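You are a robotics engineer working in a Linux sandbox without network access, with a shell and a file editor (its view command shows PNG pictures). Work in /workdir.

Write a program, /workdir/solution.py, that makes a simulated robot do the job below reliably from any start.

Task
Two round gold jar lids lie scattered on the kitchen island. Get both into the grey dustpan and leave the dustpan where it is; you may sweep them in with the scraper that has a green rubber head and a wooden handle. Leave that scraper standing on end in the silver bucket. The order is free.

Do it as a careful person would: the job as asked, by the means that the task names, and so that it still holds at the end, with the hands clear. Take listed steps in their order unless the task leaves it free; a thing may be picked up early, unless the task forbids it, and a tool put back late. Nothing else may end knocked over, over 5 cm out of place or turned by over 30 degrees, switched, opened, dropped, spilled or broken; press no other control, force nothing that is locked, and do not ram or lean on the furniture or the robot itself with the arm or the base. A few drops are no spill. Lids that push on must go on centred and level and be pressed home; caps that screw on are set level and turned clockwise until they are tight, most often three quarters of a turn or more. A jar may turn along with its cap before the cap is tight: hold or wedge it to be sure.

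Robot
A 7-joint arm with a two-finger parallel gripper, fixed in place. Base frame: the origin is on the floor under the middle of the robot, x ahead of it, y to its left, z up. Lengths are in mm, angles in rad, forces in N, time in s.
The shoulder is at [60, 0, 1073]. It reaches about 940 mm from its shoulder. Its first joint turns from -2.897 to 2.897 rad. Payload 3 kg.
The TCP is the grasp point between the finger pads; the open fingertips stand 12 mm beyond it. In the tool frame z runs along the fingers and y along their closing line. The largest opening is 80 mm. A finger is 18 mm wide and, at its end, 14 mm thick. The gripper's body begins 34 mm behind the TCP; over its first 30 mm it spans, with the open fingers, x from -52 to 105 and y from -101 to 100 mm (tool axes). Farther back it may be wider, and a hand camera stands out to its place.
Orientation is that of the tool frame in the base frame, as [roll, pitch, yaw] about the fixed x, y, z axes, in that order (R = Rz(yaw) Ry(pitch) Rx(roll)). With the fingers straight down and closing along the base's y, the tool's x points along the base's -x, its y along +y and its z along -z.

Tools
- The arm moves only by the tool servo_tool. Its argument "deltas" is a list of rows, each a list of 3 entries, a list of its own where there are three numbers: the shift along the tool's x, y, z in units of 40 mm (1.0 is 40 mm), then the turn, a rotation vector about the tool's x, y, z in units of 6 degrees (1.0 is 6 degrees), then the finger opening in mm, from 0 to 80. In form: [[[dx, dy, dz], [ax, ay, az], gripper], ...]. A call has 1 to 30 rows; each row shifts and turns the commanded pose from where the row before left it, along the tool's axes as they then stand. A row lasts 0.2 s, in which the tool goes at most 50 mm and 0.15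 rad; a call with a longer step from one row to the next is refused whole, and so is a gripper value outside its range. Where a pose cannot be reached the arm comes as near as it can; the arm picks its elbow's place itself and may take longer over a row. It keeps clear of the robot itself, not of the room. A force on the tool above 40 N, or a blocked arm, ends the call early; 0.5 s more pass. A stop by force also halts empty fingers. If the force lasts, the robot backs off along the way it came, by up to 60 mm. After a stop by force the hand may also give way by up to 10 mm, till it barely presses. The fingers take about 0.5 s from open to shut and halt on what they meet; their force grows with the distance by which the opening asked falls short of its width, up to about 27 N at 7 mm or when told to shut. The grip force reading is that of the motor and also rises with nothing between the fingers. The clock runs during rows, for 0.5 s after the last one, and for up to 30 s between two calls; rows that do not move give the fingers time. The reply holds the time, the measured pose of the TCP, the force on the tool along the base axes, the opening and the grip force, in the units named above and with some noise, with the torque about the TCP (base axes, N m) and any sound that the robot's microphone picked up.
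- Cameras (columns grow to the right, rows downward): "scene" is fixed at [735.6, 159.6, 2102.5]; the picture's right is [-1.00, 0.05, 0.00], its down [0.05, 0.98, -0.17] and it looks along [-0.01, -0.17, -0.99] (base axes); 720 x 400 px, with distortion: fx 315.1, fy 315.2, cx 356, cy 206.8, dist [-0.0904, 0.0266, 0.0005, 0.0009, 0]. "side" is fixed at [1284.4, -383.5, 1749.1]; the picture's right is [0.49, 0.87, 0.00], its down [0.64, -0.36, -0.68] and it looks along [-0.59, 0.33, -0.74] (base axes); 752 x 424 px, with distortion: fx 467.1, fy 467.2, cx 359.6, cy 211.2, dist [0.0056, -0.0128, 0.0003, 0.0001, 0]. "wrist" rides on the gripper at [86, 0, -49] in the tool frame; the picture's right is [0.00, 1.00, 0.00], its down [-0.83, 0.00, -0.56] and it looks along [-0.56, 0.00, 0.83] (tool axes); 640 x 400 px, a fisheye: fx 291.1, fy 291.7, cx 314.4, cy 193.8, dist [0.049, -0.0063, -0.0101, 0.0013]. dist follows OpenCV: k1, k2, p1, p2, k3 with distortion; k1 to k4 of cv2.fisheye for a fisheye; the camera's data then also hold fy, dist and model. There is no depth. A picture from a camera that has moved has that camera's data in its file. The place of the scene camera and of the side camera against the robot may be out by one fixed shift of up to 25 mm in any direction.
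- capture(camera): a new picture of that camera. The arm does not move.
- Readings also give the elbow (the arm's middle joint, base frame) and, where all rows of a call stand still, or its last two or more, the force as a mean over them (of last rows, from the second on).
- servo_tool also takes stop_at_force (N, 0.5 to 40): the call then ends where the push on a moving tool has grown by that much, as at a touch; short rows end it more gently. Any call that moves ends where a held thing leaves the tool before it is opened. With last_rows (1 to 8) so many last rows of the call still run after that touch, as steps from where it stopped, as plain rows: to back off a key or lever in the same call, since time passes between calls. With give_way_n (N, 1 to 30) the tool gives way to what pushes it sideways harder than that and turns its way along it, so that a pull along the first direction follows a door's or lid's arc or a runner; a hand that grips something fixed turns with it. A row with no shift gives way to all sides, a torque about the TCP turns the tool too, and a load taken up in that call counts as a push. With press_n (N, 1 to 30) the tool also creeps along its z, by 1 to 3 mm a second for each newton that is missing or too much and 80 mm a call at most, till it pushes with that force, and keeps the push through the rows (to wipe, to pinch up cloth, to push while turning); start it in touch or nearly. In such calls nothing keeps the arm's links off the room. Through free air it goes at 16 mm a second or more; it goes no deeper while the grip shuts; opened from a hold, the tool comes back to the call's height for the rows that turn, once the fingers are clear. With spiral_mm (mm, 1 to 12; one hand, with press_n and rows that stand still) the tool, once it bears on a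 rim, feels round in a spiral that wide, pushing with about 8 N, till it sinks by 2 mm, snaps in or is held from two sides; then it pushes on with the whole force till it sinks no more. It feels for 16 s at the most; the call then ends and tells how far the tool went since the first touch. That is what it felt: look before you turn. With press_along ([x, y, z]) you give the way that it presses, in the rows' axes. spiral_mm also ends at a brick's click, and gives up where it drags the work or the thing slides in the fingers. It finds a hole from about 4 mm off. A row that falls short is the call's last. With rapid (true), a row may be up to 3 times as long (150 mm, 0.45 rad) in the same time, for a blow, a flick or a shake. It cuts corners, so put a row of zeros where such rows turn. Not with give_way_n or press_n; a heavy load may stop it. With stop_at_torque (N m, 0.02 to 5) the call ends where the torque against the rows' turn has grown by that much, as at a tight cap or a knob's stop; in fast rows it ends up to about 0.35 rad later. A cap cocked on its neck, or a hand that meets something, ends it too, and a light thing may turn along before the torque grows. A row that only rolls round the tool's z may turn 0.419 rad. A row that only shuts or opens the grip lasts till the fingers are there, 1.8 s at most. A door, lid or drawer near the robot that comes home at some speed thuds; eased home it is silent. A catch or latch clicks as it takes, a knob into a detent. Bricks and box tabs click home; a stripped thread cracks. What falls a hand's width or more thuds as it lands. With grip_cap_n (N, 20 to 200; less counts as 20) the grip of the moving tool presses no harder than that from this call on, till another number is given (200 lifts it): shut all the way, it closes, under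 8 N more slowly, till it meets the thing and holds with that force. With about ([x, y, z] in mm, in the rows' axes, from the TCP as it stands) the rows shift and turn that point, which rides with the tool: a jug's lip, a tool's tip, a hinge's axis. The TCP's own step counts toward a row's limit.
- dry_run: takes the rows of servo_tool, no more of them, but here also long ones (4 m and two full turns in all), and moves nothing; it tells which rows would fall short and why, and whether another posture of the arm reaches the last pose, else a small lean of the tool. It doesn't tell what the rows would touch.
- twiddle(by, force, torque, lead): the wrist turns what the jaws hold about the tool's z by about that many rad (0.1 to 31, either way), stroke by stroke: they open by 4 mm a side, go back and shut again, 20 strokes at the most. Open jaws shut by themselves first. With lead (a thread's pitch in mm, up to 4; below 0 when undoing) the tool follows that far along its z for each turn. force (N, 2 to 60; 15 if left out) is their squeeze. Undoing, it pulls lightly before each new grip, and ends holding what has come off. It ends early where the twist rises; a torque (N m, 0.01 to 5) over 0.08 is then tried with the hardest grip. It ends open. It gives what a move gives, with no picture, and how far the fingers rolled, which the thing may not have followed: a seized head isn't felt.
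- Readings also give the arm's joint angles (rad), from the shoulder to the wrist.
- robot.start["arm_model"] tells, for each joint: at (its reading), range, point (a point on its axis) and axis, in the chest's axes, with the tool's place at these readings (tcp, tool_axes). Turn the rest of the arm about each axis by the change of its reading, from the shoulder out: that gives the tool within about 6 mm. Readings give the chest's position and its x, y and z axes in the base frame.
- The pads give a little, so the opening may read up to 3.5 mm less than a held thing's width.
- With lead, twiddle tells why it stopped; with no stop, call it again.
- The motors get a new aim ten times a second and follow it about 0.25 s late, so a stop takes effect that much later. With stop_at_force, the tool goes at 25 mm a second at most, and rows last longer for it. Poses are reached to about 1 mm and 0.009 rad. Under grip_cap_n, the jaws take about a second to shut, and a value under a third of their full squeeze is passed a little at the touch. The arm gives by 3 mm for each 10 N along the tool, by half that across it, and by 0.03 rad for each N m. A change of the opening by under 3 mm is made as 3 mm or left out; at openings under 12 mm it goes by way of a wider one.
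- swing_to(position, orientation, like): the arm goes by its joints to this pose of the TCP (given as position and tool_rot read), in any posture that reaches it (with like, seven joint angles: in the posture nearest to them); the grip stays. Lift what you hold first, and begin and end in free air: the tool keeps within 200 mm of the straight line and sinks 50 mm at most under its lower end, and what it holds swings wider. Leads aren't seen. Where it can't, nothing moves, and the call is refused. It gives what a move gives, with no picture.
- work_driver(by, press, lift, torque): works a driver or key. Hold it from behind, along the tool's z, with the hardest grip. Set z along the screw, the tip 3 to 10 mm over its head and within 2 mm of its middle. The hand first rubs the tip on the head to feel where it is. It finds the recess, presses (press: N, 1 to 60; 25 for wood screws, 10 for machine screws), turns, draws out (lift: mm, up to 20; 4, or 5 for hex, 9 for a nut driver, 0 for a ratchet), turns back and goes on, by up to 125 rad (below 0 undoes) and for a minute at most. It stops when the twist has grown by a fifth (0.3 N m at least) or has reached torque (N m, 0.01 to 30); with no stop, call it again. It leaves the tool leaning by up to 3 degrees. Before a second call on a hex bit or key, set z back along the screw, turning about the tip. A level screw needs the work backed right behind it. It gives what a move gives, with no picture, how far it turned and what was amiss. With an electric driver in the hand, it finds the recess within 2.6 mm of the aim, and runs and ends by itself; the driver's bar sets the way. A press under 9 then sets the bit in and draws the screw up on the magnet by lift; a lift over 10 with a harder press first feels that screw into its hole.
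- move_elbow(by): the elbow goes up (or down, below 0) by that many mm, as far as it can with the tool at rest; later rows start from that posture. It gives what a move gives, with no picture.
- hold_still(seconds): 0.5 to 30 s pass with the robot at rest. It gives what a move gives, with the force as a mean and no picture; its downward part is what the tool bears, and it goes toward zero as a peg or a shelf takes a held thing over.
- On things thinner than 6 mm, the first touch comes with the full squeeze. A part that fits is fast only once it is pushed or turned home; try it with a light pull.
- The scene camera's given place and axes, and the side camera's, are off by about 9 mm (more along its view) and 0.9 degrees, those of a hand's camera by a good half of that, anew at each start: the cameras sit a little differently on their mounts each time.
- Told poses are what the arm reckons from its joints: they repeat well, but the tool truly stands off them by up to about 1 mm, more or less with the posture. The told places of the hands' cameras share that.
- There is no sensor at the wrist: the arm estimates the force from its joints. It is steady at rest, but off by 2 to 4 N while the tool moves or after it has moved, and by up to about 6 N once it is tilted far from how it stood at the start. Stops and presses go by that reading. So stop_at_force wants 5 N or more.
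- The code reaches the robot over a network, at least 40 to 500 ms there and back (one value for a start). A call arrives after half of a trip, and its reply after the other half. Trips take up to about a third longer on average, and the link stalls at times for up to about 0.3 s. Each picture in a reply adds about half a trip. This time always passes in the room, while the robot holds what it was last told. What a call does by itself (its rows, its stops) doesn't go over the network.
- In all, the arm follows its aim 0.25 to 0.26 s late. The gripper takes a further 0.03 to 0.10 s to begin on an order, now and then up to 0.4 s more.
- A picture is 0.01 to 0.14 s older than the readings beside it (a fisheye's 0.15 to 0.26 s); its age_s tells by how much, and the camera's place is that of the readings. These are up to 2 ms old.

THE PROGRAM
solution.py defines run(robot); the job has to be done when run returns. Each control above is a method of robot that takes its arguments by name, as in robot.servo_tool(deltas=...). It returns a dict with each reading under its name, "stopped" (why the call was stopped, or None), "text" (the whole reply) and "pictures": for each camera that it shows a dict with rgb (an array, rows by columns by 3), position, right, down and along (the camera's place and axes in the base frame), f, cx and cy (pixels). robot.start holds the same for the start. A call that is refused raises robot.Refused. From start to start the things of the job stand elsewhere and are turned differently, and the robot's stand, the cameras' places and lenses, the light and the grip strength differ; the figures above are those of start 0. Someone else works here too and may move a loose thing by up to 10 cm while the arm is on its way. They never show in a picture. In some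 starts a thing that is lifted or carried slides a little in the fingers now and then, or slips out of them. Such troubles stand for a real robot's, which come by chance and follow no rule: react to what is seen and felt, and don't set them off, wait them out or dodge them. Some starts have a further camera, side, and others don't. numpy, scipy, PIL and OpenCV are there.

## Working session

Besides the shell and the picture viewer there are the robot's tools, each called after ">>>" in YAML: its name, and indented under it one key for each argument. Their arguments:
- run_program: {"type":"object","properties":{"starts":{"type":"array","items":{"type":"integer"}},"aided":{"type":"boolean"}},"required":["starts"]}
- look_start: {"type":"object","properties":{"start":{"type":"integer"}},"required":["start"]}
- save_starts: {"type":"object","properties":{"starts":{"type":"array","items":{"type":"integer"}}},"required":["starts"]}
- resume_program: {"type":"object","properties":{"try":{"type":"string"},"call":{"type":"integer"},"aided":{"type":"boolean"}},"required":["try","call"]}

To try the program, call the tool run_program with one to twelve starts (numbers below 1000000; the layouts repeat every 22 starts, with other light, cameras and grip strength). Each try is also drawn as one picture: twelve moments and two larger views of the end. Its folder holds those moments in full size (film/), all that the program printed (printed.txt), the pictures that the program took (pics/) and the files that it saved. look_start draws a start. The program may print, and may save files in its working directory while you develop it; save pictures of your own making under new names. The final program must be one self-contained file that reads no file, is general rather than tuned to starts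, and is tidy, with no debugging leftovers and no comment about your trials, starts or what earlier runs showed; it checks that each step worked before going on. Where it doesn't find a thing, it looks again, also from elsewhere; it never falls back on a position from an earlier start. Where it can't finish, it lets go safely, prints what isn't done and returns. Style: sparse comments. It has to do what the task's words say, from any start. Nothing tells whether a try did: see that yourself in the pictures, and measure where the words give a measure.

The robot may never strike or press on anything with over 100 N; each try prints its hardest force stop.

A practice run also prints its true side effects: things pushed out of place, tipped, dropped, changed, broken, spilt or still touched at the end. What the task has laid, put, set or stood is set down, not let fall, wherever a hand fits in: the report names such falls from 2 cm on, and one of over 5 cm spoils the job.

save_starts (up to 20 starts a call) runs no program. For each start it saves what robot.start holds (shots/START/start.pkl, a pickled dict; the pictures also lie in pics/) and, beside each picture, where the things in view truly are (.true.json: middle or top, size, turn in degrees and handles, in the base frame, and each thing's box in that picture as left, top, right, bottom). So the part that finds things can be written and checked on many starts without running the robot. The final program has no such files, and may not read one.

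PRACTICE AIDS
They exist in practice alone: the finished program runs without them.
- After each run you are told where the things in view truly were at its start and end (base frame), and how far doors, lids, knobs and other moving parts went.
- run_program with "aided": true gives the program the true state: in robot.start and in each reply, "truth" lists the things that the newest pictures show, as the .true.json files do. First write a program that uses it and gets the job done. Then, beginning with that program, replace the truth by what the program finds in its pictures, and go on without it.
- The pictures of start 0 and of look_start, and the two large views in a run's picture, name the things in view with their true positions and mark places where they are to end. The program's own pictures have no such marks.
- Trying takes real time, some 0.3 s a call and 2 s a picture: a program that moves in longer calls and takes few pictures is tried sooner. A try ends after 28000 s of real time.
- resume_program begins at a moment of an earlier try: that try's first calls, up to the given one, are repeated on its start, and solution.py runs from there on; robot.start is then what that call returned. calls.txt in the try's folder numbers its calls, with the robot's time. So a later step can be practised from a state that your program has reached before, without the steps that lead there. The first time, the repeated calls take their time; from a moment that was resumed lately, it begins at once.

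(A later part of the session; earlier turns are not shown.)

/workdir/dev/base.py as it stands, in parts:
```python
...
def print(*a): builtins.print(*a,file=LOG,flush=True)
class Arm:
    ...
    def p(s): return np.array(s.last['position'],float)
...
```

```bash
cd /workdir; ls; ls dev runs; wc -l dev/*.py solution.py; cat dev/base.py; cat dev/kin.py; cat dev/cam.py; cat dev/mp.py
```

```text
dev
pics
runs
shots
solution.py
start0
dev:
base.py
cal1.npy
cal1.py
cal2.pkl
cal2.py
cal3.py
cam.py
cams.py
col.py
kin.py
lay.py
m1.png
m2.png
m3.png
mont.py
mp.py
shape.py
summ.py

runs:
003_start1
004_start7
005_start0
005_start1
005_start13
005_start17
005_start3
005_start6
005_start7
005_start8
006_start1
006_start4
   48 dev/base.py
   28 dev/cal1.py
   33 dev/cal2.py
   19 dev/cal3.py
   35 dev/cam.py
    8 dev/cams.py
   30 dev/col.py
   34 dev/kin.py
   12 dev/lay.py
    9 dev/mont.py
    8 dev/mp.py
   21 dev/shape.py
    9 dev/summ.py
  123 solution.py
  417 total
import numpy as np, cv2, pickle, time, os
from scipy.spatial.transform import Rotation as Rot
np.set_printoptions(suppress=True,precision=2,linewidth=200)
SH=np.array([60.,0,1073])
def tool_rot(heading,tilt=0.,spin=0.):
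    """fingers lean by tilt toward heading; camera behind when spin=0"""
    R0=np.diag([-1.,1,-1])
    return Rot.from_euler('z',heading).as_matrix()@Rot.from_euler('y',-tilt).as_matrix()@R0@Rot.from_euler('z',spin).as_matrix()
LOG=open('log.txt','w')
import builtins
def print(*a): builtins.print(*a,file=LOG,flush=True)
class Arm:
    def __init__(s,robot):
        s.r=robot; s.last=robot.start; s.gap=80.; s.log=[]; s.ap,s.aR=s.p,s.R
    @property
    def p(s): return np.array(s.last['position'],float)
    @property
    def R(s): return Rot.from_euler('xyz',s.last['tool_rot']).as_matrix()
    def note(s,tag,rep):
        s.last=rep
        print(tag,'t',rep['time_s'],'p',rep['position'],'F',rep['force'],'T',rep['ft_torque'],'gap',rep['finger_gap'],rep['gripper_force'],'q',rep['joint angles'],'el',rep['elbow'],'stop',rep['stopped'],list(rep.get('pictures',{})))
        return rep
    def rows(s,p,R,step=40,turn=0.12,gap=None):
        p0,R0=s.ap,s.aR
        rv=Rot.from_matrix(R0.T@R).as_rotvec()
        n=max(1,int(np.ceil(max(np.linalg.norm(p-p0)/step,np.linalg.norm(rv)/turn))))
        out=[]
        for k in range(n):
            Rk=R0@Rot.from_rotvec(rv*k/n).as_matrix()
            out.append([(Rk.T@(p-p0)/n/40).tolist(),(np.degrees(rv)/n/6).tolist(),s.gap if gap is None else gap])
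        return out
    def move(s,p,R=None,step=40,turn=0.12,**kw):
        p=np.array(p,float); R=s.aR if R is None else R
        rows=s.rows(p,R,step,turn)
        for k in range(0,len(rows),30):
            rep=s.note('move',s.r.servo_tool(deltas=rows[k:k+30],**kw))
            if rep['stopped']: break
        if rep['stopped']:
            d=p-s.ap; t=np.clip((s.p-s.ap)@d/max(d@d,1e-9),0,1); s.aR=s.aR@Rot.from_rotvec(t*Rot.from_matrix(s.aR.T@R).as_rotvec()).as_matrix(); s.ap=s.ap+t*d
        else: s.ap,s.aR=p,R
        print('   err',s.p-p,np.degrees(Rot.from_matrix(s.R@R.T).as_rotvec()))
        return rep
    def grip(s,g,n=1,**kw):
        s.gap=g
        return s.note('grip',s.r.servo_tool(deltas=[[[0,0,0],[0,0,0],g]]*n,**kw))
    def shot(s,cam='wrist',tag=''):
        rep=s.r.capture(camera=cam); s.log.append((tag,cam,dict(rep))); return rep
    def save(s,name='log.pkl'): pickle.dump(s.log,open(name,'wb'))
class Chain:
    def __init__(self, start):
        model = start["arm_model"]
        axes, origin = np.array(start["chest axes"]), np.array(start["chest position"])
        self.at, self.range = np.array(model["at"]), np.array(model["range"])
        self.points = origin + np.array(model["point"] + [model["tcp"]]) @ axes
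        self.axes = np.array(model["axis"]) @ axes
        self.axes /= np.linalg.norm(self.axes, axis=1, keepdims=True)
        self.tool = Rot.from_matrix((np.array(model["tool_axes"]) @ axes).T).as_matrix()
        self.shoulder = self.points[0]

    def forward(self, q):
        R, t = np.tile(np.eye(3), (len(q), 1, 1)), np.zeros((len(q), 3))
        points, axes = [], []
        for j in range(7):
            points.append(R @ self.points[j] + t)
            axes.append(R @ self.axes[j])
            R = R @ Rot.from_rotvec(np.outer(q[:, j] - self.at[j], self.axes[j])).as_matrix()
            t = points[j] - R @ self.points[j]
        return R @ self.points[7] + t, R @ self.tool, np.stack(points, 1), np.stack(axes, 1)

    def solve(self, p, R, q, steps=25, tidy=0.):
        q = np.array(np.broadcast_to(q, (len(p), 7)))
        for k in range(steps):
            tcp, now, points, axes = self.forward(q)
            err = np.c_[(p - tcp) / 400, Rot.from_matrix(R @ now.transpose(0, 2, 1)).as_rotvec()]
            J = np.concatenate([np.cross(axes, tcp[:, None] - points) / 400, axes], 2)
            pull = np.zeros_like(q)
            if k < steps - 6: pull[:,2] = -tidy * q[:,2]
            rest = err - np.einsum("nji,nj->ni", J, pull)
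            step = pull + (J @ np.linalg.solve(J.transpose(0, 2, 1) @ J + 1e-3 * np.eye(6), rest[..., None]))[..., 0]
            step *= np.minimum(1, 0.5 / (np.abs(step).max(1, keepdims=True) + 1e-9))
            q = np.clip(q + step, self.range[:, 0], self.range[:, 1])
        return q, np.linalg.norm(err, axis=1) < 0.002
import numpy as np, cv2
from scipy.spatial.transform import Rotation as Rot
np.set_printoptions(suppress=True,precision=2,linewidth=200)
class View:
    def __init__(s,pic):
        s.pic=pic; s.rgb=pic['rgb']; s.pos=np.array(pic['position'],float)
        A=np.array([pic['right'],pic['down'],pic['along']],float)
        u,_,vt=np.linalg.svd(A); s.A=u@vt
        s.K=np.array([[pic['f'],0,pic['cx']],[0,pic.get('fy',pic['f']),pic['cy']],[0,0,1.]])
        s.D=np.array(pic['dist'],float); s.fish=pic['model']=='fisheye'
    def adj(s,x):
        v=View(s.pic); v.pos=s.pos+s.A.T@x[:3]; v.A=Rot.from_rotvec(x[3:]).as_matrix().T@s.A; return v
    def proj(s,P):
        P=np.asarray(P,float); c=(P-s.pos)@s.A.T; x,y,z=c[...,0],c[...,1],c[...,2]
        if s.fish:
            r=np.hypot(x,y)+1e-9; t=np.arctan2(r,z); k=s.D
            d=t*(1+t**2*(k[0]+t**2*(k[1]+t**2*(k[2]+t**2*k[3]))))/r; a,b=x*d,y*d
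        else:
            k1,k2,p1,p2,k3=s.D; x,y=x/z,y/z; r=x*x+y*y; d=1+r*(k1+r*(k2+r*k3))
            a=x*d+2*p1*x*y+p2*(r+2*x*x); b=y*d+p1*(r+2*y*y)+2*p2*x*y
        return np.stack([a*s.K[0,0]+s.K[0,2],b*s.K[1,1]+s.K[1,2]],-1)
    def ray(s,uv):
        uv=np.asarray(uv,float).reshape(-1,1,2)
        n=(cv2.fisheye.undistortPoints(uv,s.K,s.D) if s.fish else cv2.undistortPoints(uv,s.K,s.D)).reshape(-1,2)
        return np.c_[n,np.ones(len(n))]@s.A
    def onz(s,uv,z):
        d=s.ray(uv); return s.pos+d*((z-s.pos[2])/d[:,2:3])
    def top(s,x0,x1,y0,y1,z,res=1.):
        X,Y=np.meshgrid(np.arange(x0,x1,res),np.arange(y0,y1,res))
        uv=s.proj(np.stack([X,Y,np.full_like(X,z)],-1)).astype(np.float32)
        return cv2.remap(s.rgb,uv[...,0],uv[...,1],cv2.INTER_LINEAR)
def chroma(rgb,s=0.8):
    im=cv2.GaussianBlur(rgb.astype(np.float32),(0,0),s)+4
    g=im.mean(2); px=im[(g>np.percentile(g,55))&(im.max(2)<245)]; n=np.log(im/np.median(px/px[:,1:2],0))
    return n[...,0]-n[...,1],n[...,2]-n[...,1],n[...,1]
import sys,glob,cv2,numpy as np
d=sys.argv[1]; out=sys.argv[2]; cols=int(sys.argv[3]); sc=float(sys.argv[4]); ids=sys.argv[5:]
fs=sorted(glob.glob(d+'/pics/*.png')) if not ids else [f for i in ids for f in sorted(glob.glob(f'{d}/pics/{int(i):03d}_*.png'))]
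ims=[]
for f in fs:
    im=cv2.resize(cv2.imread(f),(int(640*sc),int(400*sc)),interpolation=cv2.INTER_AREA if sc<1 else cv2.INTER_CUBIC); cv2.putText(im,f.split('/')[-1][:3],(5,22),0,0.7,(0,255,255),2); ims.append(im)
while len(ims)%cols: ims.append(ims[0]*0)
cv2.imwrite(out,np.vstack([np.hstack(ims[k:k+cols]) for k in range(0,len(ims),cols)]))
```

```bash
cd /workdir; sed -n '/^def run/,$p' solution.py; echo; cat runs/006_start4/log.txt | cut -c1-220 | tail -50; ls runs/006_start4 runs/006_start4/pics | head -60
```

```text
def run(robot):
    a=Arm(robot); ch=Chain(robot.start)
    T={t['name']:t for t in robot.start['truth']}
    def swing(p,R,spin=0):
        p=np.array(p,float); az=np.arctan2(p[1],p[0]-60)
        q,ok=ch.solve(p[None],R[None],np.array([az,0.3,0,1.7,0,1.0,spin]),tidy=0.5)
        try: rep=robot.swing_to(position=list(map(float,p)),orientation=Rot.from_matrix(R).as_euler('xyz').tolist(),like=q[0].tolist())
        except robot.Refused as e: print('refused',e); return
        a.note('swing',rep); a.ap,a.aR=p,R
    def shot(c='wrist'):
        time.sleep(0.3); r=a.shot(c); print('   ',[t for t in r['truth'] if t['name']=='bowl scraper'])
    s=T['bowl scraper']; y=np.radians(s['yaw']); d=np.array([np.cos(y),np.sin(y),0]); c=np.array(s['centre'])
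    if d[0]<0: d=-d
    S=35; th=np.radians(30)
    g=c-(140-S)*d; g[2]=915+14.9+1.2; h=np.arctan2(d[1],d[0]); R=tool_rot(h,th)
    swing([480,220,1150],tool_rot(h,0.2))
    swing(g+[-30,0,90],R); shot(); a.move(g+[0,0,25]); a.move(g,step=6,stop_at_force=5); shot()
    a.grip(0,n=2); shot()
    a.move(g+[0,0,60],step=10); shot(); a.note('hold',robot.hold_still(seconds=3)); shot()
    a.move([640,230,1230],step=25); shot()
    B=np.array([910,180,919.]); hb=np.arctan2(180,850); L=280-S
    swing([660,170,1290],tool_rot(hb,0.8,-1.57),-1.57); shot('side')
    Rb=tool_rot(hb,np.pi/2-th,-np.pi)
    swing([720,140,1370],Rb,-3.14); shot(); shot('side')
    a.move(B+[0,0,L+195],step=25); shot(); shot('side')
    a.move(B+[0,0,L+25],step=25); shot()
    a.move(B+[0,0,L-15],step=3,stop_at_force=5); shot()
    foot=a.ap-[0,0,L]
    for lean in (5,10,15,20,23):
        Q=Rot.from_rotvec(-np.radians(lean)*np.array([-np.sin(hb),np.cos(hb),0])).as_matrix()
        a.move(foot+Q@[0,0,L]+[0,0,1.5],Q@Rb,step=12)
    shot(); shot('side')
    a.grip(80,n=3); shot()
    a.move(a.ap-70*a.aR[:,2]+[0,0,30],step=15); shot(); shot('side')
    a.note('hold',robot.hold_still(seconds=20)); shot(); shot('side'); shot('scene')
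    a.move([620,170,1300]); shot()
    if a.r.start['position'][1]>370:
        swing([560,300,1230],tool_rot(0.9,0.6,-1.57),-1.57)
        for z in (1230,1330):
            a.move([580,350,z]); a.move([655,540,z],step=5,stop_at_force=5); shot('side'); shot('scene'); a.move([580,350,z])
    a.save()

grip t 9.0 p [704.7, 343.9, 931.6] F [3.3, 0.8, 3.0] T [0.27, 0.39, -0.09] gap 15.4 27.8 q [0.548, 0.562, -0.052, 1.77, -0.63, 0.445, 1.121] el [265.0, 120.0, 1297.0] stop None []
    [{'name': 'bowl scraper', 'centre': [809.0, 336.0, 919.0], 'size': [280.0, 53.0, 9.0], 'yaw': -5.0, 'tilt': 0, 'foot_top_z': [915.0, 924.0]}]
move t 11.5 p [704.2, 343.7, 991.5] F [0.3, 1.5, -1.6] T [0.07, -0.01, -0.22] gap 15.4 28.3 q [0.524, 0.466, -0.012, 1.763, -0.564, 0.545, 1.037] el [247.1, 107.1, 1317.9] stop None []
   err [-0.2  -0.45  0.4 ] [-0.    0.21 -0.09]
    [{'name': 'bowl scraper', 'centre': [809.0, 335.0, 979.0], 'size': [280.0, 53.0, 9.0], 'yaw': -5.0, 'tilt': 0, 'foot_top_z': [975.0, 984.0]}]
hold t 15.8 p [704.2, 343.8, 991.4] F [0.4, 1.5, -1.6] T [0.1, 0.02, -0.22] gap 15.4 28.0 q [0.525, 0.466, -0.012, 1.763, -0.564, 0.543, 1.037] el [247.1, 107.1, 1317.9] stop None []
    [{'name': 'bowl scraper', 'centre': [809.0, 335.0, 979.0], 'size': [280.0, 53.0, 9.0], 'yaw': -5.0, 'tilt': 0, 'foot_top_z': [975.0, 984.0]}]
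move t 19.3 p [639.9, 230.5, 1230.0] F [0.8, 2.1, -1.2] T [-0.07, 0.22, 0.0] gap 15.4 28.3 q [0.419, -0.063, 0.012, 1.89, -0.325, 0.88, 0.674] el [116.8, 26.2, 1394.1] stop None []
   err [-0.1  0.5  0. ] [-0.    0.21 -0.09]
    [{'name': 'bowl scraper', 'centre': [717.0, 229.0, 1148.0], 'size': [280.0, 53.0, 9.0], 'yaw': -3.0, 'tilt': 40, 'foot_top_z': [1053.0, 1244.0]}]
swing t 23.6 p [660.4, 170.0, 1290.2] F [-0.3, 2.4, -0.6] T [-0.08, -0.03, -0.02] gap 15.4 27.9 q [0.342, -0.185, -0.058, 2.033, -0.131, 0.501, -1.408] el [83.0, 2.9, 1399.1] stop None []
    [{'name': 'bowl scraper', 'centre': [731.0, 208.0, 1210.0], 'size': [280.0, 53.0, 9.0], 'yaw': 36.0, 'tilt': 76, 'foot_top_z': [1096.0, 1325.0]}]
swing t 27.4 p [720.2, 140.2, 1369.9] F [1.0, 3.6, -2.0] T [0.01, 0.01, -0.16] gap 15.4 27.9 q [0.351, -0.075, -0.138, 1.85, -0.03, 0.319, -3.114] el [117.9, 9.0, 1394.2] stop None []
    [{'name': 'bowl scraper', 'centre': [804.0, 156.0, 1295.0], 'size': [280.0, 53.0, 9.0], 'yaw': 11.0, 'tilt': 132, 'foot_top_z': [1188.0, 1402.0]}]
    [{'name': 'bowl scraper', 'centre': [804.0, 156.0, 1295.0], 'size': [280.0, 53.0, 9.0], 'yaw': 11.0, 'tilt': 132, 'foot_top_z': [1188.0, 1402.0]}]
move t 30.9 p [908.6, 179.5, 1359.3] F [-0.6, 3.8, 0.0] T [-0.06, 0.1, -0.32] gap 15.4 28.0 q [0.248, 0.764, -0.091, 0.649, 0.086, 0.681, -3.163] el [331.1, 60.9, 1244.0] stop None []
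   err [-1.4 -0.5  0.3] [ 0.21 -0.06 -0.23]
    [{'name': 'bowl scraper', 'centre': [981.0, 194.0, 1273.0], 'size': [280.0, 53.0, 9.0], 'yaw': 11.0, 'tilt': 124, 'foot_top_z': [1155.0, 1391.0]}]
    [{'name': 'bowl scraper', 'centre': [981.0, 194.0, 1273.0], 'size': [280.0, 53.0, 9.0], 'yaw': 11.0, 'tilt': 124, 'foot_top_z': [1155.0, 1392.0]}]
move t 34.2 p [909.1, 180.4, 1188.9] F [-1.0, 2.7, -1.3] T [0.14, -0.07, -0.08] gap 14.8 27.9 q [0.271, 0.649, -0.075, 1.285, 0.126, 0.159, -3.222] el [309.2, 62.9, 1275.2] stop None []
   err [-0.9  0.4 -0.1] [ 0.23 -0.18 -0.11]
    [{'name': 'bowl scraper', 'centre': [983.0, 196.0, 1098.0], 'size': [280.0, 53.0, 9.0], 'yaw': 13.0, 'tilt': 122, 'foot_top_z': [976.0, 1219.0]}]
move t 38.3 p [909.4, 180.4, 1148.5] F [0.0, 3.3, 0.6] T [0.13, -0.23, -0.17] gap 15.1 27.5 q [0.257, 0.682, -0.051, 1.333, 0.117, 0.075, -3.222] el [315.9, 63.0, 1266.0] stop None []
   err [-0.6  0.4 -0.5] [ 0.23 -0.18 -0.11]
    [{'name': 'bowl scraper', 'centre': [1002.0, 202.0, 1074.0], 'size': [280.0, 53.0, 9.0], 'yaw': 14.0, 'tilt': 135, 'foot_top_z': [971.0, 1176.0]}]
move t 40.0 p [888.2, 175.8, 1149.6] F [0.1, 3.5, -1.3] T [0.06, -0.24, -0.04] gap 15.1 27.5 q [0.23, 0.616, -0.01, 1.492, 0.11, -0.099, -3.239] el [303.0, 56.0, 1283.2] stop None []
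   err [-0.91  0.22  0.03] [-0.    0.09 -0.01]
move t 41.1 p [867.7, 171.4, 1147.3] F [1.6, 5.3, 0.3] T [0.18, -0.16, -0.2] gap 15.1 28.2 q [0.18, 0.576, 0.054, 1.618, 0.084, -0.276, -3.241] el [296.9, 47.8, 1293.0] stop None []
   err [-0.68  0.21  0.52] [0.21 0.03 0.13]
move t 42.3 p [846.8, 166.8, 1142.8] F [-1.0, 4.7, 0.7] T [0.26, -0.15, -0.19] gap 15.1 28.2 q [0.173, 0.553, 0.061, 1.724, 0.061, -0.445, -3.224] el [291.8, 45.9, 1298.1] stop None []
   err [-1.17 -0.06  0.65] [-0.11  0.09 -0.18]
move t 43.4 p [831.8, 163.5, 1137.9] F [1.3, 5.4, -1.5] T [0.26, -0.24, -0.33] gap 15.1 28.0 q [0.162, 0.546, 0.068, 1.791, 0.037, -0.564, -3.206] el [291.0, 43.2, 1299.9] stop None []
   err [3.78 0.86 2.18] [-0.38  1.58 -0.07]
move t 44.3 p [832.1, 163.7, 1137.8] F [0.0, 5.6, -1.5] T [0.26, -0.34, -0.38] gap 15.1 28.4 q [0.197, 0.548, 0.019, 1.789, 0.012, -0.565, -3.161] el [289.9, 47.1, 1299.9] stop None []
   err [15.75  3.53  6.78] [-0.95  4.4   0.04]
    [{'name': 'bowl scraper', 'centre': [946.0, 190.0, 1106.0], 'size': [280.0, 53.0, 9.0], 'yaw': 13.0, 'tilt': 158, 'foot_top_z': [1049.0, 1162.0]}]
    [{'name': 'bowl scraper', 'centre': [946.0, 190.0, 1106.0], 'size': [280.0, 53.0, 9.0], 'yaw': 13.0, 'tilt': 158, 'foot_top_z': [1049.0, 1162.0]}]
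grip t 47.2 p [832.1, 163.6, 1137.9] F [-0.2, 5.5, -1.4] T [0.24, -0.34, -0.4] gap 79.8 0.1 q [0.194, 0.548, 0.021, 1.789, 0.009, -0.565, -3.159] el [289.9, 47.1, 1299.9] stop None []
    [{'name': 'bowl scraper', 'centre': [942.0, 189.0, 1090.0], 'size': [280.0, 53.0, 9.0], 'yaw': 14.0, 'tilt': 180, 'foot_top_z': [1085.0, 1094.0]}]
move t 49.1 p [805.3, 157.8, 1157.0] F [0.4, 4.7, -0.3] T [0.17, -0.18, -0.37] gap 79.8 0.0 q [0.199, 0.443, 0.014, 1.906, 0.005, -0.578, -3.152] el [265.9, 42.9, 1323.1] stop None []
   err [ 56.92  12.03 -12.55] [-0.98  4.4   0.04]
    [{'name': 'bowl scraper', 'centre': [942.0, 189.0, 1090.0], 'size': [280.0, 53.0, 9.0], 'yaw': 14.0, 'tilt': 180, 'foot_top_z': [1085.0, 1094.0]}]
    [{'name': 'bowl scraper', 'centre': [942.0, 189.0, 1090.0], 'size': [280.0, 53.0, 9.0], 'yaw': 14.0, 'tilt': 180, 'foot_top_z': [1085.0, 1094.0]}]
hold t 70.9 p [805.4, 157.9, 1157.1] F [0.4, 4.6, -0.4] T [0.17, -0.2, -0.39] gap 79.8 0.1 q [0.199, 0.443, 0.014, 1.906, 0.005, -0.578, -3.152] el [265.9, 42.9, 1323.1] stop None []
    [{'name': 'bowl scraper', 'centre': [942.0, 189.0, 1090.0], 'size': [280.0, 53.0, 9.0], 'yaw': 14.0, 'tilt': 180, 'foot_top_z': [1085.0, 1094.0]}]
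    [{'name': 'bowl scraper', 'centre': [942.0, 189.0, 1090.0], 'size': [280.0, 53.0, 9.0], 'yaw': 14.0, 'tilt': 180, 'foot_top_z': [1085.0, 1094.0]}]
    [{'name': 'bowl scraper', 'centre': [942.0, 189.0, 1090.0], 'size': [280.0, 53.0, 9.0], 'yaw': 14.0, 'tilt': 180, 'foot_top_z': [1085.0, 1094.0]}]
move t 74.4 p [688.2, 185.1, 1296.5] F [-0.1, 4.6, -0.2] T [0.18, -0.27, -0.31] gap 79.8 0.0 q [0.454, -0.031, -0.038, 2.15, 0.546, -0.389, -3.611] el [125.9, 29.0, 1391.0] stop None []
   err [68.2 15.1 -3.5] [-0.85  4.72  0.1 ]
    [{'name': 'bowl scraper', 'centre': [942.0, 189.0, 1090.0], 'size': [280.0, 53.0, 9.0], 'yaw': 14.0, 'tilt': 180, 'foot_top_z': [1085.0, 1094.0]}]
runs/006_start4:
calls.txt
film
film.png
log.pkl
log.txt
pics
printed.txt
solution.py

runs/006_start4/pics:
000_scene.json
000_scene.png
000_side.json
000_side.png
000_wrist.json
000_wrist.png
003_wrist.json
003_wrist.png
007_wrist.json
007_wrist.png
009_wrist.json
009_wrist.png
012_wrist.json
012_wrist.png
014_wrist.json
014_wrist.png
017_wrist.json
017_wrist.png
019_side.json
019_side.png
022_wrist.json
022_wrist.png
023_side.json
023_side.png
025_wrist.json
025_wrist.png
026_side.json
026_side.png
029_wrist.json
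029_wrist.png
031_wrist.json
031_wrist.png
038_wrist.json
038_wrist.png
039_side.json
039_side.png
042_wrist.json
042_wrist.png
044_wrist.json
044_wrist.png
045_side.json
045_side.png
048_wrist.json
048_wrist.png
049_side.json
049_side.png
050_scene.json
050_scene.png
052_wrist.json
```

```bash
cd /workdir; cat runs/006_start1/log.txt | grep -v "^   err" | sed -e "s/'name': 'bowl scraper', //" -e "s/'size': \[280.0, 53.0, 9.0\], //" -e 's/ q \[.*stop/ stop/' | cut -c1-170 | head -52; cat runs/006_start4/printed.txt | tail -20; python -c "
import pickle
d=pickle.load(open('shots/4/start.pkl','rb'))
print(d.keys()); print(d['text'][:1500])"
```

```text
swing t 1.4 p [480.2, 220.0, 1149.6] F [-0.4, -0.7, 0.1] T [-0.04, -0.05, 0.06] gap 80.0 0.0 stop None []
swing t 3.5 p [680.4, 327.8, 1021.0] F [-1.2, -1.5, 0.5] T [-0.2, -0.33, 0.14] gap 80.0 0.1 stop None []
    [{'centre': [815.0, 333.0, 919.0], 'yaw': -177.0, 'tilt': 0, 'foot_top_z': [915.0, 924.0]}]
move t 5.1 p [709.7, 327.6, 956.6] F [0.6, -1.4, 0.0] T [-0.17, -0.09, 0.13] gap 80.0 0.1 stop None []
move t 6.8 p [710.1, 327.2, 931.7] F [0.4, 0.2, 0.7] T [-0.22, -0.06, 0.03] gap 80.0 0.0 stop None []
    [{'centre': [815.0, 333.0, 919.0], 'yaw': -177.0, 'tilt': 0, 'foot_top_z': [915.0, 924.0]}]
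grip t 9.2 p [710.1, 327.1, 931.7] F [0.3, 0.1, 0.8] T [-0.21, -0.07, 0.02] gap 47.9 38.5 stop None []
    [{'centre': [815.0, 333.0, 920.0], 'yaw': -177.0, 'tilt': 0, 'foot_top_z': [915.0, 924.0]}]
move t 11.6 p [709.8, 326.4, 991.7] F [-1.3, 0.9, 0.4] T [-0.36, -0.13, -0.21] gap 46.9 35.9 stop None []
    [{'centre': [811.0, 332.0, 975.0], 'yaw': -177.0, 'tilt': 3, 'foot_top_z': [964.0, 985.0]}]
hold t 15.9 p [709.8, 326.7, 991.6] F [-1.3, 1.0, 0.5] T [-0.38, -0.14, -0.21] gap 46.9 35.3 stop None []
    [{'centre': [811.0, 332.0, 974.0], 'yaw': -177.0, 'tilt': 3, 'foot_top_z': [963.0, 985.0]}]
move t 19.3 p [639.0, 230.3, 1229.6] F [1.3, 0.3, -1.7] T [-0.11, -0.2, 0.13] gap 46.0 31.7 stop None []
    [{'centre': [735.0, 235.0, 1206.0], 'yaw': -177.0, 'tilt': 7, 'foot_top_z': [1185.0, 1226.0]}]
swing t 23.3 p [660.2, 170.1, 1290.3] F [0.9, 1.6, -0.6] T [-0.39, -0.13, -0.03] gap 45.2 37.0 stop None []
    [{'centre': [696.0, 246.0, 1242.0], 'yaw': -108.0, 'tilt': 57, 'foot_top_z': [1160.0, 1324.0]}]
swing t 27.1 p [720.6, 140.1, 1369.7] F [1.5, 0.1, -0.5] T [-0.3, -0.08, 0.14] gap 45.2 37.3 stop None []
    [{'centre': [747.0, 147.0, 1277.0], 'yaw': -166.0, 'tilt': 98, 'foot_top_z': [1138.0, 1416.0]}]
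    [{'centre': [747.0, 147.0, 1277.0], 'yaw': -166.0, 'tilt': 98, 'foot_top_z': [1138.0, 1416.0]}]
move t 30.7 p [909.5, 180.6, 1358.1] F [1.9, 2.1, -0.1] T [-0.34, -0.02, -0.01] gap 45.2 37.7 stop None []
    [{'centre': [936.0, 187.0, 1265.0], 'yaw': -169.0, 'tilt': 98, 'foot_top_z': [1126.0, 1404.0]}]
    [{'centre': [936.0, 187.0, 1265.0], 'yaw': -169.0, 'tilt': 98, 'foot_top_z': [1126.0, 1404.0]}]
move t 33.9 p [908.9, 180.1, 1189.4] F [-0.1, 0.4, 1.0] T [-0.34, 0.0, 0.13] gap 45.2 37.1 stop None []
    [{'centre': [936.0, 187.0, 1096.0], 'yaw': -169.0, 'tilt': 98, 'foot_top_z': [957.0, 1235.0]}]
move t 38.3 p [909.2, 179.7, 1151.0] F [0.5, 0.2, 3.4] T [-0.37, 0.17, 0.23] gap 45.2 37.1 stopped in row 14: the force on the tool changed by as much as was asked; the c
    [{'centre': [936.0, 186.0, 1058.0], 'yaw': -169.0, 'tilt': 98, 'foot_top_z': [919.0, 1197.0]}]
move t 39.9 p [888.6, 175.3, 1151.9] F [0.9, -0.7, 0.2] T [-0.19, -0.17, 0.2] gap 45.2 37.2 stop None []
move t 41.0 p [867.5, 171.0, 1148.9] F [2.4, 1.0, 2.1] T [-0.34, 0.16, 0.17] gap 45.2 37.6 stop None []
move t 42.1 p [846.2, 167.4, 1144.2] F [1.5, 1.0, 1.8] T [-0.43, 0.06, 0.1] gap 45.2 37.2 stop None []
move t 43.1 p [831.8, 163.4, 1139.8] F [-0.2, -0.4, 2.1] T [-0.31, 0.14, 0.16] gap 45.2 37.6 stop None []
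move t 44.0 p [830.5, 163.4, 1140.5] F [-0.5, -1.0, 1.7] T [-0.29, 0.1, 0.2] gap 45.2 37.3 stop None []
    [{'centre': [885.0, 176.0, 1061.0], 'yaw': -168.0, 'tilt': 117, 'foot_top_z': [935.0, 1188.0]}]
    [{'centre': [885.0, 176.0, 1061.0], 'yaw': -168.0, 'tilt': 117, 'foot_top_z': [935.0, 1188.0]}]
grip t 46.7 p [830.1, 163.3, 1140.9] F [-0.2, -1.0, 4.0] T [-0.32, 0.14, 0.3] gap 80.0 0.0 stop None []
    [{'centre': [875.0, 174.0, 1040.0], 'yaw': -168.0, 'tilt': 122, 'foot_top_z': [919.0, 1160.0]}]
move t 48.7 p [804.6, 158.2, 1159.0] F [1.0, -0.1, 2.2] T [-0.36, -0.06, 0.25] gap 80.0 0.1 stop None []
    [{'centre': [870.0, 173.0, 1036.0], 'yaw': -168.0, 'tilt': 125, 'foot_top_z': [918.0, 1155.0]}]
    [{'centre': [870.0, 173.0, 1036.0], 'yaw': -168.0, 'tilt': 125, 'foot_top_z': [918.0, 1155.0]}]
hold t 70.6 p [804.7, 158.1, 1159.2] F [0.9, -0.1, 2.2] T [-0.35, -0.07, 0.26] gap 80.0 0.1 stop None []
    [{'centre': [870.0, 173.0, 1036.0], 'yaw': -168.0, 'tilt': 125, 'foot_top_z': [918.0, 1155.0]}]
    [{'centre': [870.0, 173.0, 1036.0], 'yaw': -168.0, 'tilt': 125, 'foot_top_z': [918.0, 1155.0]}]
    [{'centre': [870.0, 173.0, 1036.0], 'yaw': -168.0, 'tilt': 125, 'foot_top_z': [918.0, 1155.0]}]
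move t 74.0 p [686.4, 183.5, 1297.0] F [2.9, -0.7, 0.6] T [-0.27, -0.03, 0.33] gap 80.0 0.1 stop None []
    [{'centre': [870.0, 173.0, 1036.0], 'yaw': -168.0, 'tilt': 125, 'foot_top_z': [918.0, 1155.0]}]
swing t 77.5 p [560.1, 300.1, 1230.7] F [-0.3, 0.0, 0.1] T [-0.03, -0.14, 0.06] gap 80.0 0.1 stop None []
move t 78.5 p [579.6, 350.6, 1229.5] F [-2.1, -0.6, 0.7] T [-0.04, -0.35, 0.04] gap 80.0 0.0 stop None []
move t 82.6 p [606.9, 419.2, 1232.3] F [-1.7, -2.4, 4.5] T [0.04, -0.29, 0.09] gap 80.0 0.1 stopped in row 17: the force on the tool changed by as much as was asked; the 
    [{'centre': [870.0, 173.0, 1036.0], 'yaw': -168.0, 'tilt': 125, 'foot_top_z': [918.0, 1155.0]}]
    [{'centre': [870.0, 173.0, 1036.0], 'yaw': -168.0, 'tilt': 125, 'foot_top_z': [918.0, 1155.0]}]
move t 85.6 p [579.6, 351.3, 1229.7] F [0.4, 1.9, 1.4] T [-0.34, -0.12, 0.03] gap 80.0 0.1 stop None []
move t 86.9 p [578.8, 351.4, 1330.0] F [-1.8, 0.4, -0.4] T [-0.1, -0.19, -0.11] gap 80.0 0.0 stop None []
move t 94.3 p [632.7, 489.4, 1329.5] F [-0.7, 0.7, 1.2] T [-0.26, -0.24, 0.07] gap 80.0 0.0 stop None []
dict_keys(['stopped', 'text', 'time_s', 'position', 'tool_rot', 'force', 'ft_torque', 'finger_gap', 'gripper_force', 'joint angles', 'elbow', 'chest position', 'chest axes', 'pictures', 'arm_model'])
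time_s: 0.0
position: [368.2, 346.7, 1226.2]
tool_rot: [3.14, 0.0, 3.14]
force: [0.0, 0.0, 0.0]
ft_torque: [0.0, 0.0, 0.0]
finger_gap: 80.0
gripper_force: 0.0
joint angles: [0.805, -0.304, 0.033, 1.998, 0.01, 1.445, 0.838]
elbow: [46.9, -9.2, 1398.9]
chest position: [-0.1, 0.1, 1072.8]
chest axes: [[1.0, -0.0002, 0.0], [0.0002, 1.0, 0.0], [0.0, 0.0, 1.0]]
```

```bash
cd /workdir; python dev/mp.py runs/006_start1 dev/m1.png 3 0.7 9 14 17 22 29 31 38 42 44; cat runs/006_start1/calls.txt | head -50 | cut -c1-100
```

```text
1 1.4 s swing_to
2 3.5 s swing_to
3 3.9 s capture
4 5.1 s servo_tool
5 6.8 s servo_tool
6 7.3 s capture
7 9.2 s servo_tool
8 9.6 s capture
9 11.6 s servo_tool
10 12.1 s capture
11 15.9 s hold_still
12 16.3 s capture
13 19.3 s servo_tool
14 19.8 s capture
15 23.3 s swing_to
16 23.8 s capture
17 27.1 s swing_to
18 27.6 s capture
19 28.1 s capture
20 30.7 s servo_tool
21 31.2 s capture
22 31.8 s capture
23 33.9 s servo_tool
24 34.4 s capture
25 38.3 s servo_tool
26 38.8 s capture
27 39.9 s servo_tool
28 41.0 s servo_tool
29 42.1 s servo_tool
30 43.1 s servo_tool
31 44.0 s servo_tool
32 44.5 s capture
33 45.1 s capture
34 46.7 s servo_tool
35 47.3 s capture
36 48.7 s servo_tool
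37 49.2 s capture
38 49.8 s capture
39 70.6 s hold_still
40 71.1 s capture
41 71.7 s capture
42 72.2 s capture
43 74.0 s servo_tool
44 74.5 s capture
45 77.5 s swing_to
46 78.5 s servo_tool
47 82.6 s servo_tool
48 83.1 s capture
49 83.7 s capture
50 85.6 s servo_tool
```

```bash
cd /workdir; python dev/mp.py runs/006_start1 dev/m1.png 3 0.7 3 8 14 18 26 32 35 37 44;  python dev/mp.py runs/006_start4 dev/m2.png 3 0.7 9 12 17 22 25 29
```

```text
(no output)
```

View /workdir/dev/m1.png

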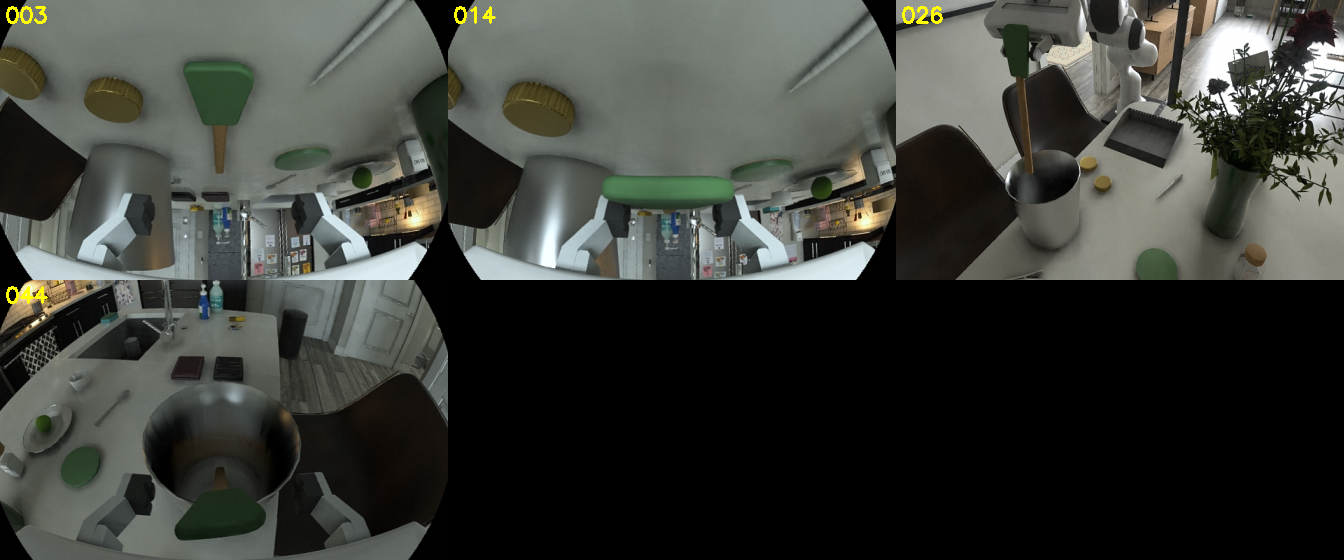

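View /workdir/dev/m2.png

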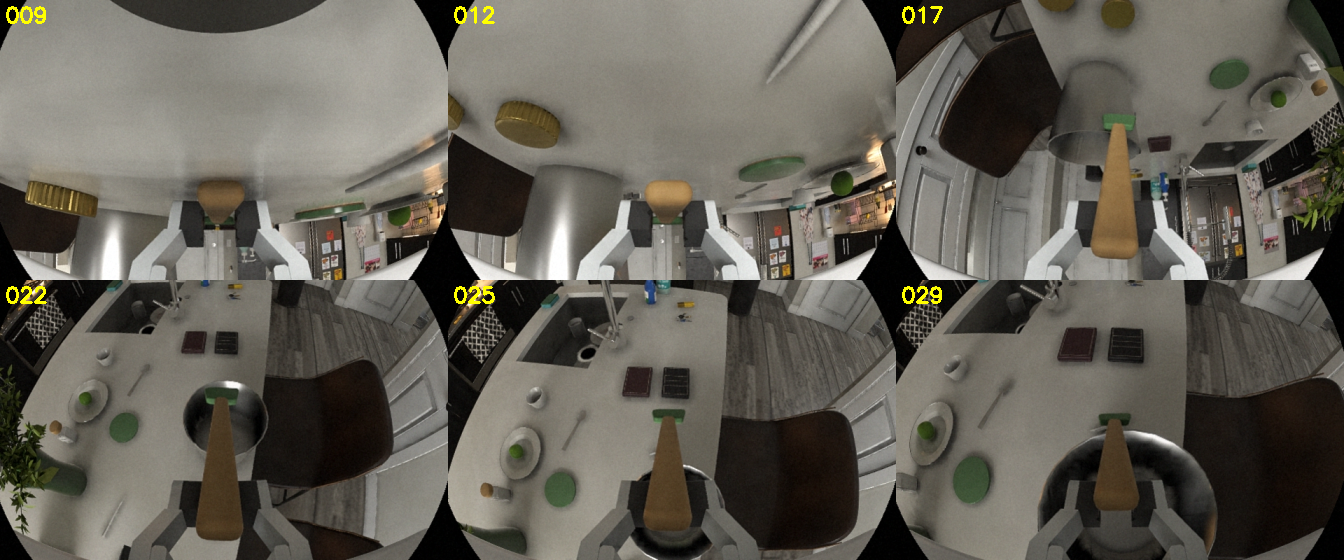

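```bash
cd /workdir; cat > dev/tr.py <<'E'
import pickle,json,glob,numpy as np
np.set_printoptions(suppress=True,precision=1,linewidth=200)
def truth(n):
    T={}
    for f in glob.glob(f'/workdir/shots/{n}/pics/*.true.json'):
        d=json.load(open(f))
        for t in (d if isinstance(d,list) else d.get('things',d.get('truth'))): T[t['name']]=t
    return T
def start(n): return pickle.load(open(f'/workdir/shots/{n}/start.pkl','rb'))
E
python - <<'E'
import sys; sys.path.insert(0,'dev')
from tr import *
print(list(truth(1)))
pol=lambda p:'(%3.0f,%4.0f°)'%(np.hypot(p[0]-60,p[1]),np.degrees(np.arctan2(p[1],p[0]-60)))
for n in range(22):
    T=truth(n); s=start(n); c=s['pictures']['scene']; P=np.array(c['position']); a=np.array(c['along']); h=P+a*(915-P[2])/a[2]
    sc=T['bowl scraper']; y=np.radians(sc['yaw']); d=np.array([np.cos(y),np.sin(y),0]); C=np.array(sc['centre'])
    b=[t for k,t in T.items() if 'bucket' in k][0]; B=np.array(b['centre']); pan=[t for k,t in T.items() if 'pan' in k][0]
    L=[t['centre'] for k,t in T.items() if 'lid' in k]
    rel=B-C
    print(n,'aim',pol(h),'tcp',pol(s['position']),int(s['position'][2]),'head',pol(C+140*d),'end',pol(C-140*d),'B',pol(B),'B in scr',(int(rel@d),int(rel@[-d[1],d[0],0])),'pan',pol(pan['centre']),'lids',*[pol(l) for l in L])
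E
```

```text
['salsa jar lid', 'dustpan', 'pesto jar lid', 'bowl scraper', 'napkin pack', 'napkin holder', 'bouquet', 'pen', 'flower vase']Traceback (most recent call last):
  File "<stdin>", line 8, in <module>
KeyError: 'centre'
```

```bash
cd /workdir; python - <<'E'
import sys; sys.path.insert(0,'dev')
from tr import *
for f in glob.glob('shots/1/pics/*.true.json'): print(f,open(f).read()[:700].replace('\n',' '),'\n')
E
```

```text
shots/1/pics/000_wrist.true.json {"time_s": 0.0, "things": [{"name": "salsa jar lid", "centre": [670.0, 140.0, 922.0], "size": [61.0, 61.0, 15.0], "yaw": -90.0, "tilt": 0, "foot_top_z": [915.0, 930.0], "box": [167, 249, 200, 276]}, {"name": "dustpan", "centre": [382.0, 250.0, 947.0], "size": [343.0, 245.0, 64.0], "yaw": 0.0, "tilt": 0, "foot_top_z": [915.0, 979.0], "handles": [[263.0, 250.0, 964.0]], "box": [99, -41, 305, 215]}, {"name": "pesto jar lid", "centre": [720.0, 230.0, 922.0], "size": [54.0, 54.0, 15.0], "yaw": -90.0, "tilt": 0, "foot_top_z": [915.0, 930.0], "box": [218, 269, 246, 294]}, {"name": "bowl scraper", "centre": [815.0, 333.0, 919.0], "size": [280.0, 53.0, 9.0], "yaw": -177.0, "tilt": 0, "foot_top_z": [9 

shots/1/pics/000_side.true.json {"time_s": 0.0, "things": [{"name": "salsa jar lid", "centre": [670.0, 140.0, 922.0], "size": [61.0, 61.0, 15.0], "yaw": -90.0, "tilt": 0, "foot_top_z": [915.0, 930.0], "box": [308, 237, 338, 261]}, {"name": "dustpan", "centre": [382.0, 250.0, 947.0], "size": [343.0, 245.0, 64.0], "yaw": 0.0, "tilt": 0, "foot_top_z": [915.0, 979.0], "handles": [[263.0, 250.0, 964.0]], "box": [348, 151, 483, 255]}, {"name": "pesto jar lid", "centre": [720.0, 230.0, 922.0], "size": [54.0, 54.0, 15.0], "yaw": -90.0, "tilt": 0, "foot_top_z": [915.0, 930.0], "box": [332, 265, 361, 291]}, {"name": "bowl scraper",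 "centre": [815.0, 333.0, 919.0], "size": [280.0, 53.0, 9.0], "yaw": -177.0, "tilt": 0, "foot_top_z": [ 

shots/1/pics/000_scene.true.json {"time_s": 0.0, "things": [{"name": "salsa jar lid", "centre": [670.0, 140.0, 922.0], "size": [61.0, 61.0, 15.0], "yaw": -90.0, "tilt": 0, "foot_top_z": [915.0, 930.0], "box": [298, 167, 326, 193]}, {"name": "dustpan", "centre": [382.0, 250.0, 947.0], "size": [343.0, 245.0, 64.0], "yaw": 0.0, "tilt": 0, "foot_top_z": [915.0, 979.0], "handles": [[263.0, 250.0, 964.0]], "box": [274, 212, 428, 331]}, {"name": "pesto jar lid", "centre": [720.0, 230.0, 922.0], "size": [54.0, 54.0, 15.0], "yaw": -90.0, "tilt": 0, "foot_top_z": [915.0, 930.0], "box": [255, 180, 281, 205]}, {"name": "bowl scraper", "centre": [815.0, 333.0, 919.0], "size": [280.0, 53.0, 9.0], "yaw": -177.0, "tilt": 0, "foot_top_z": [ 
```

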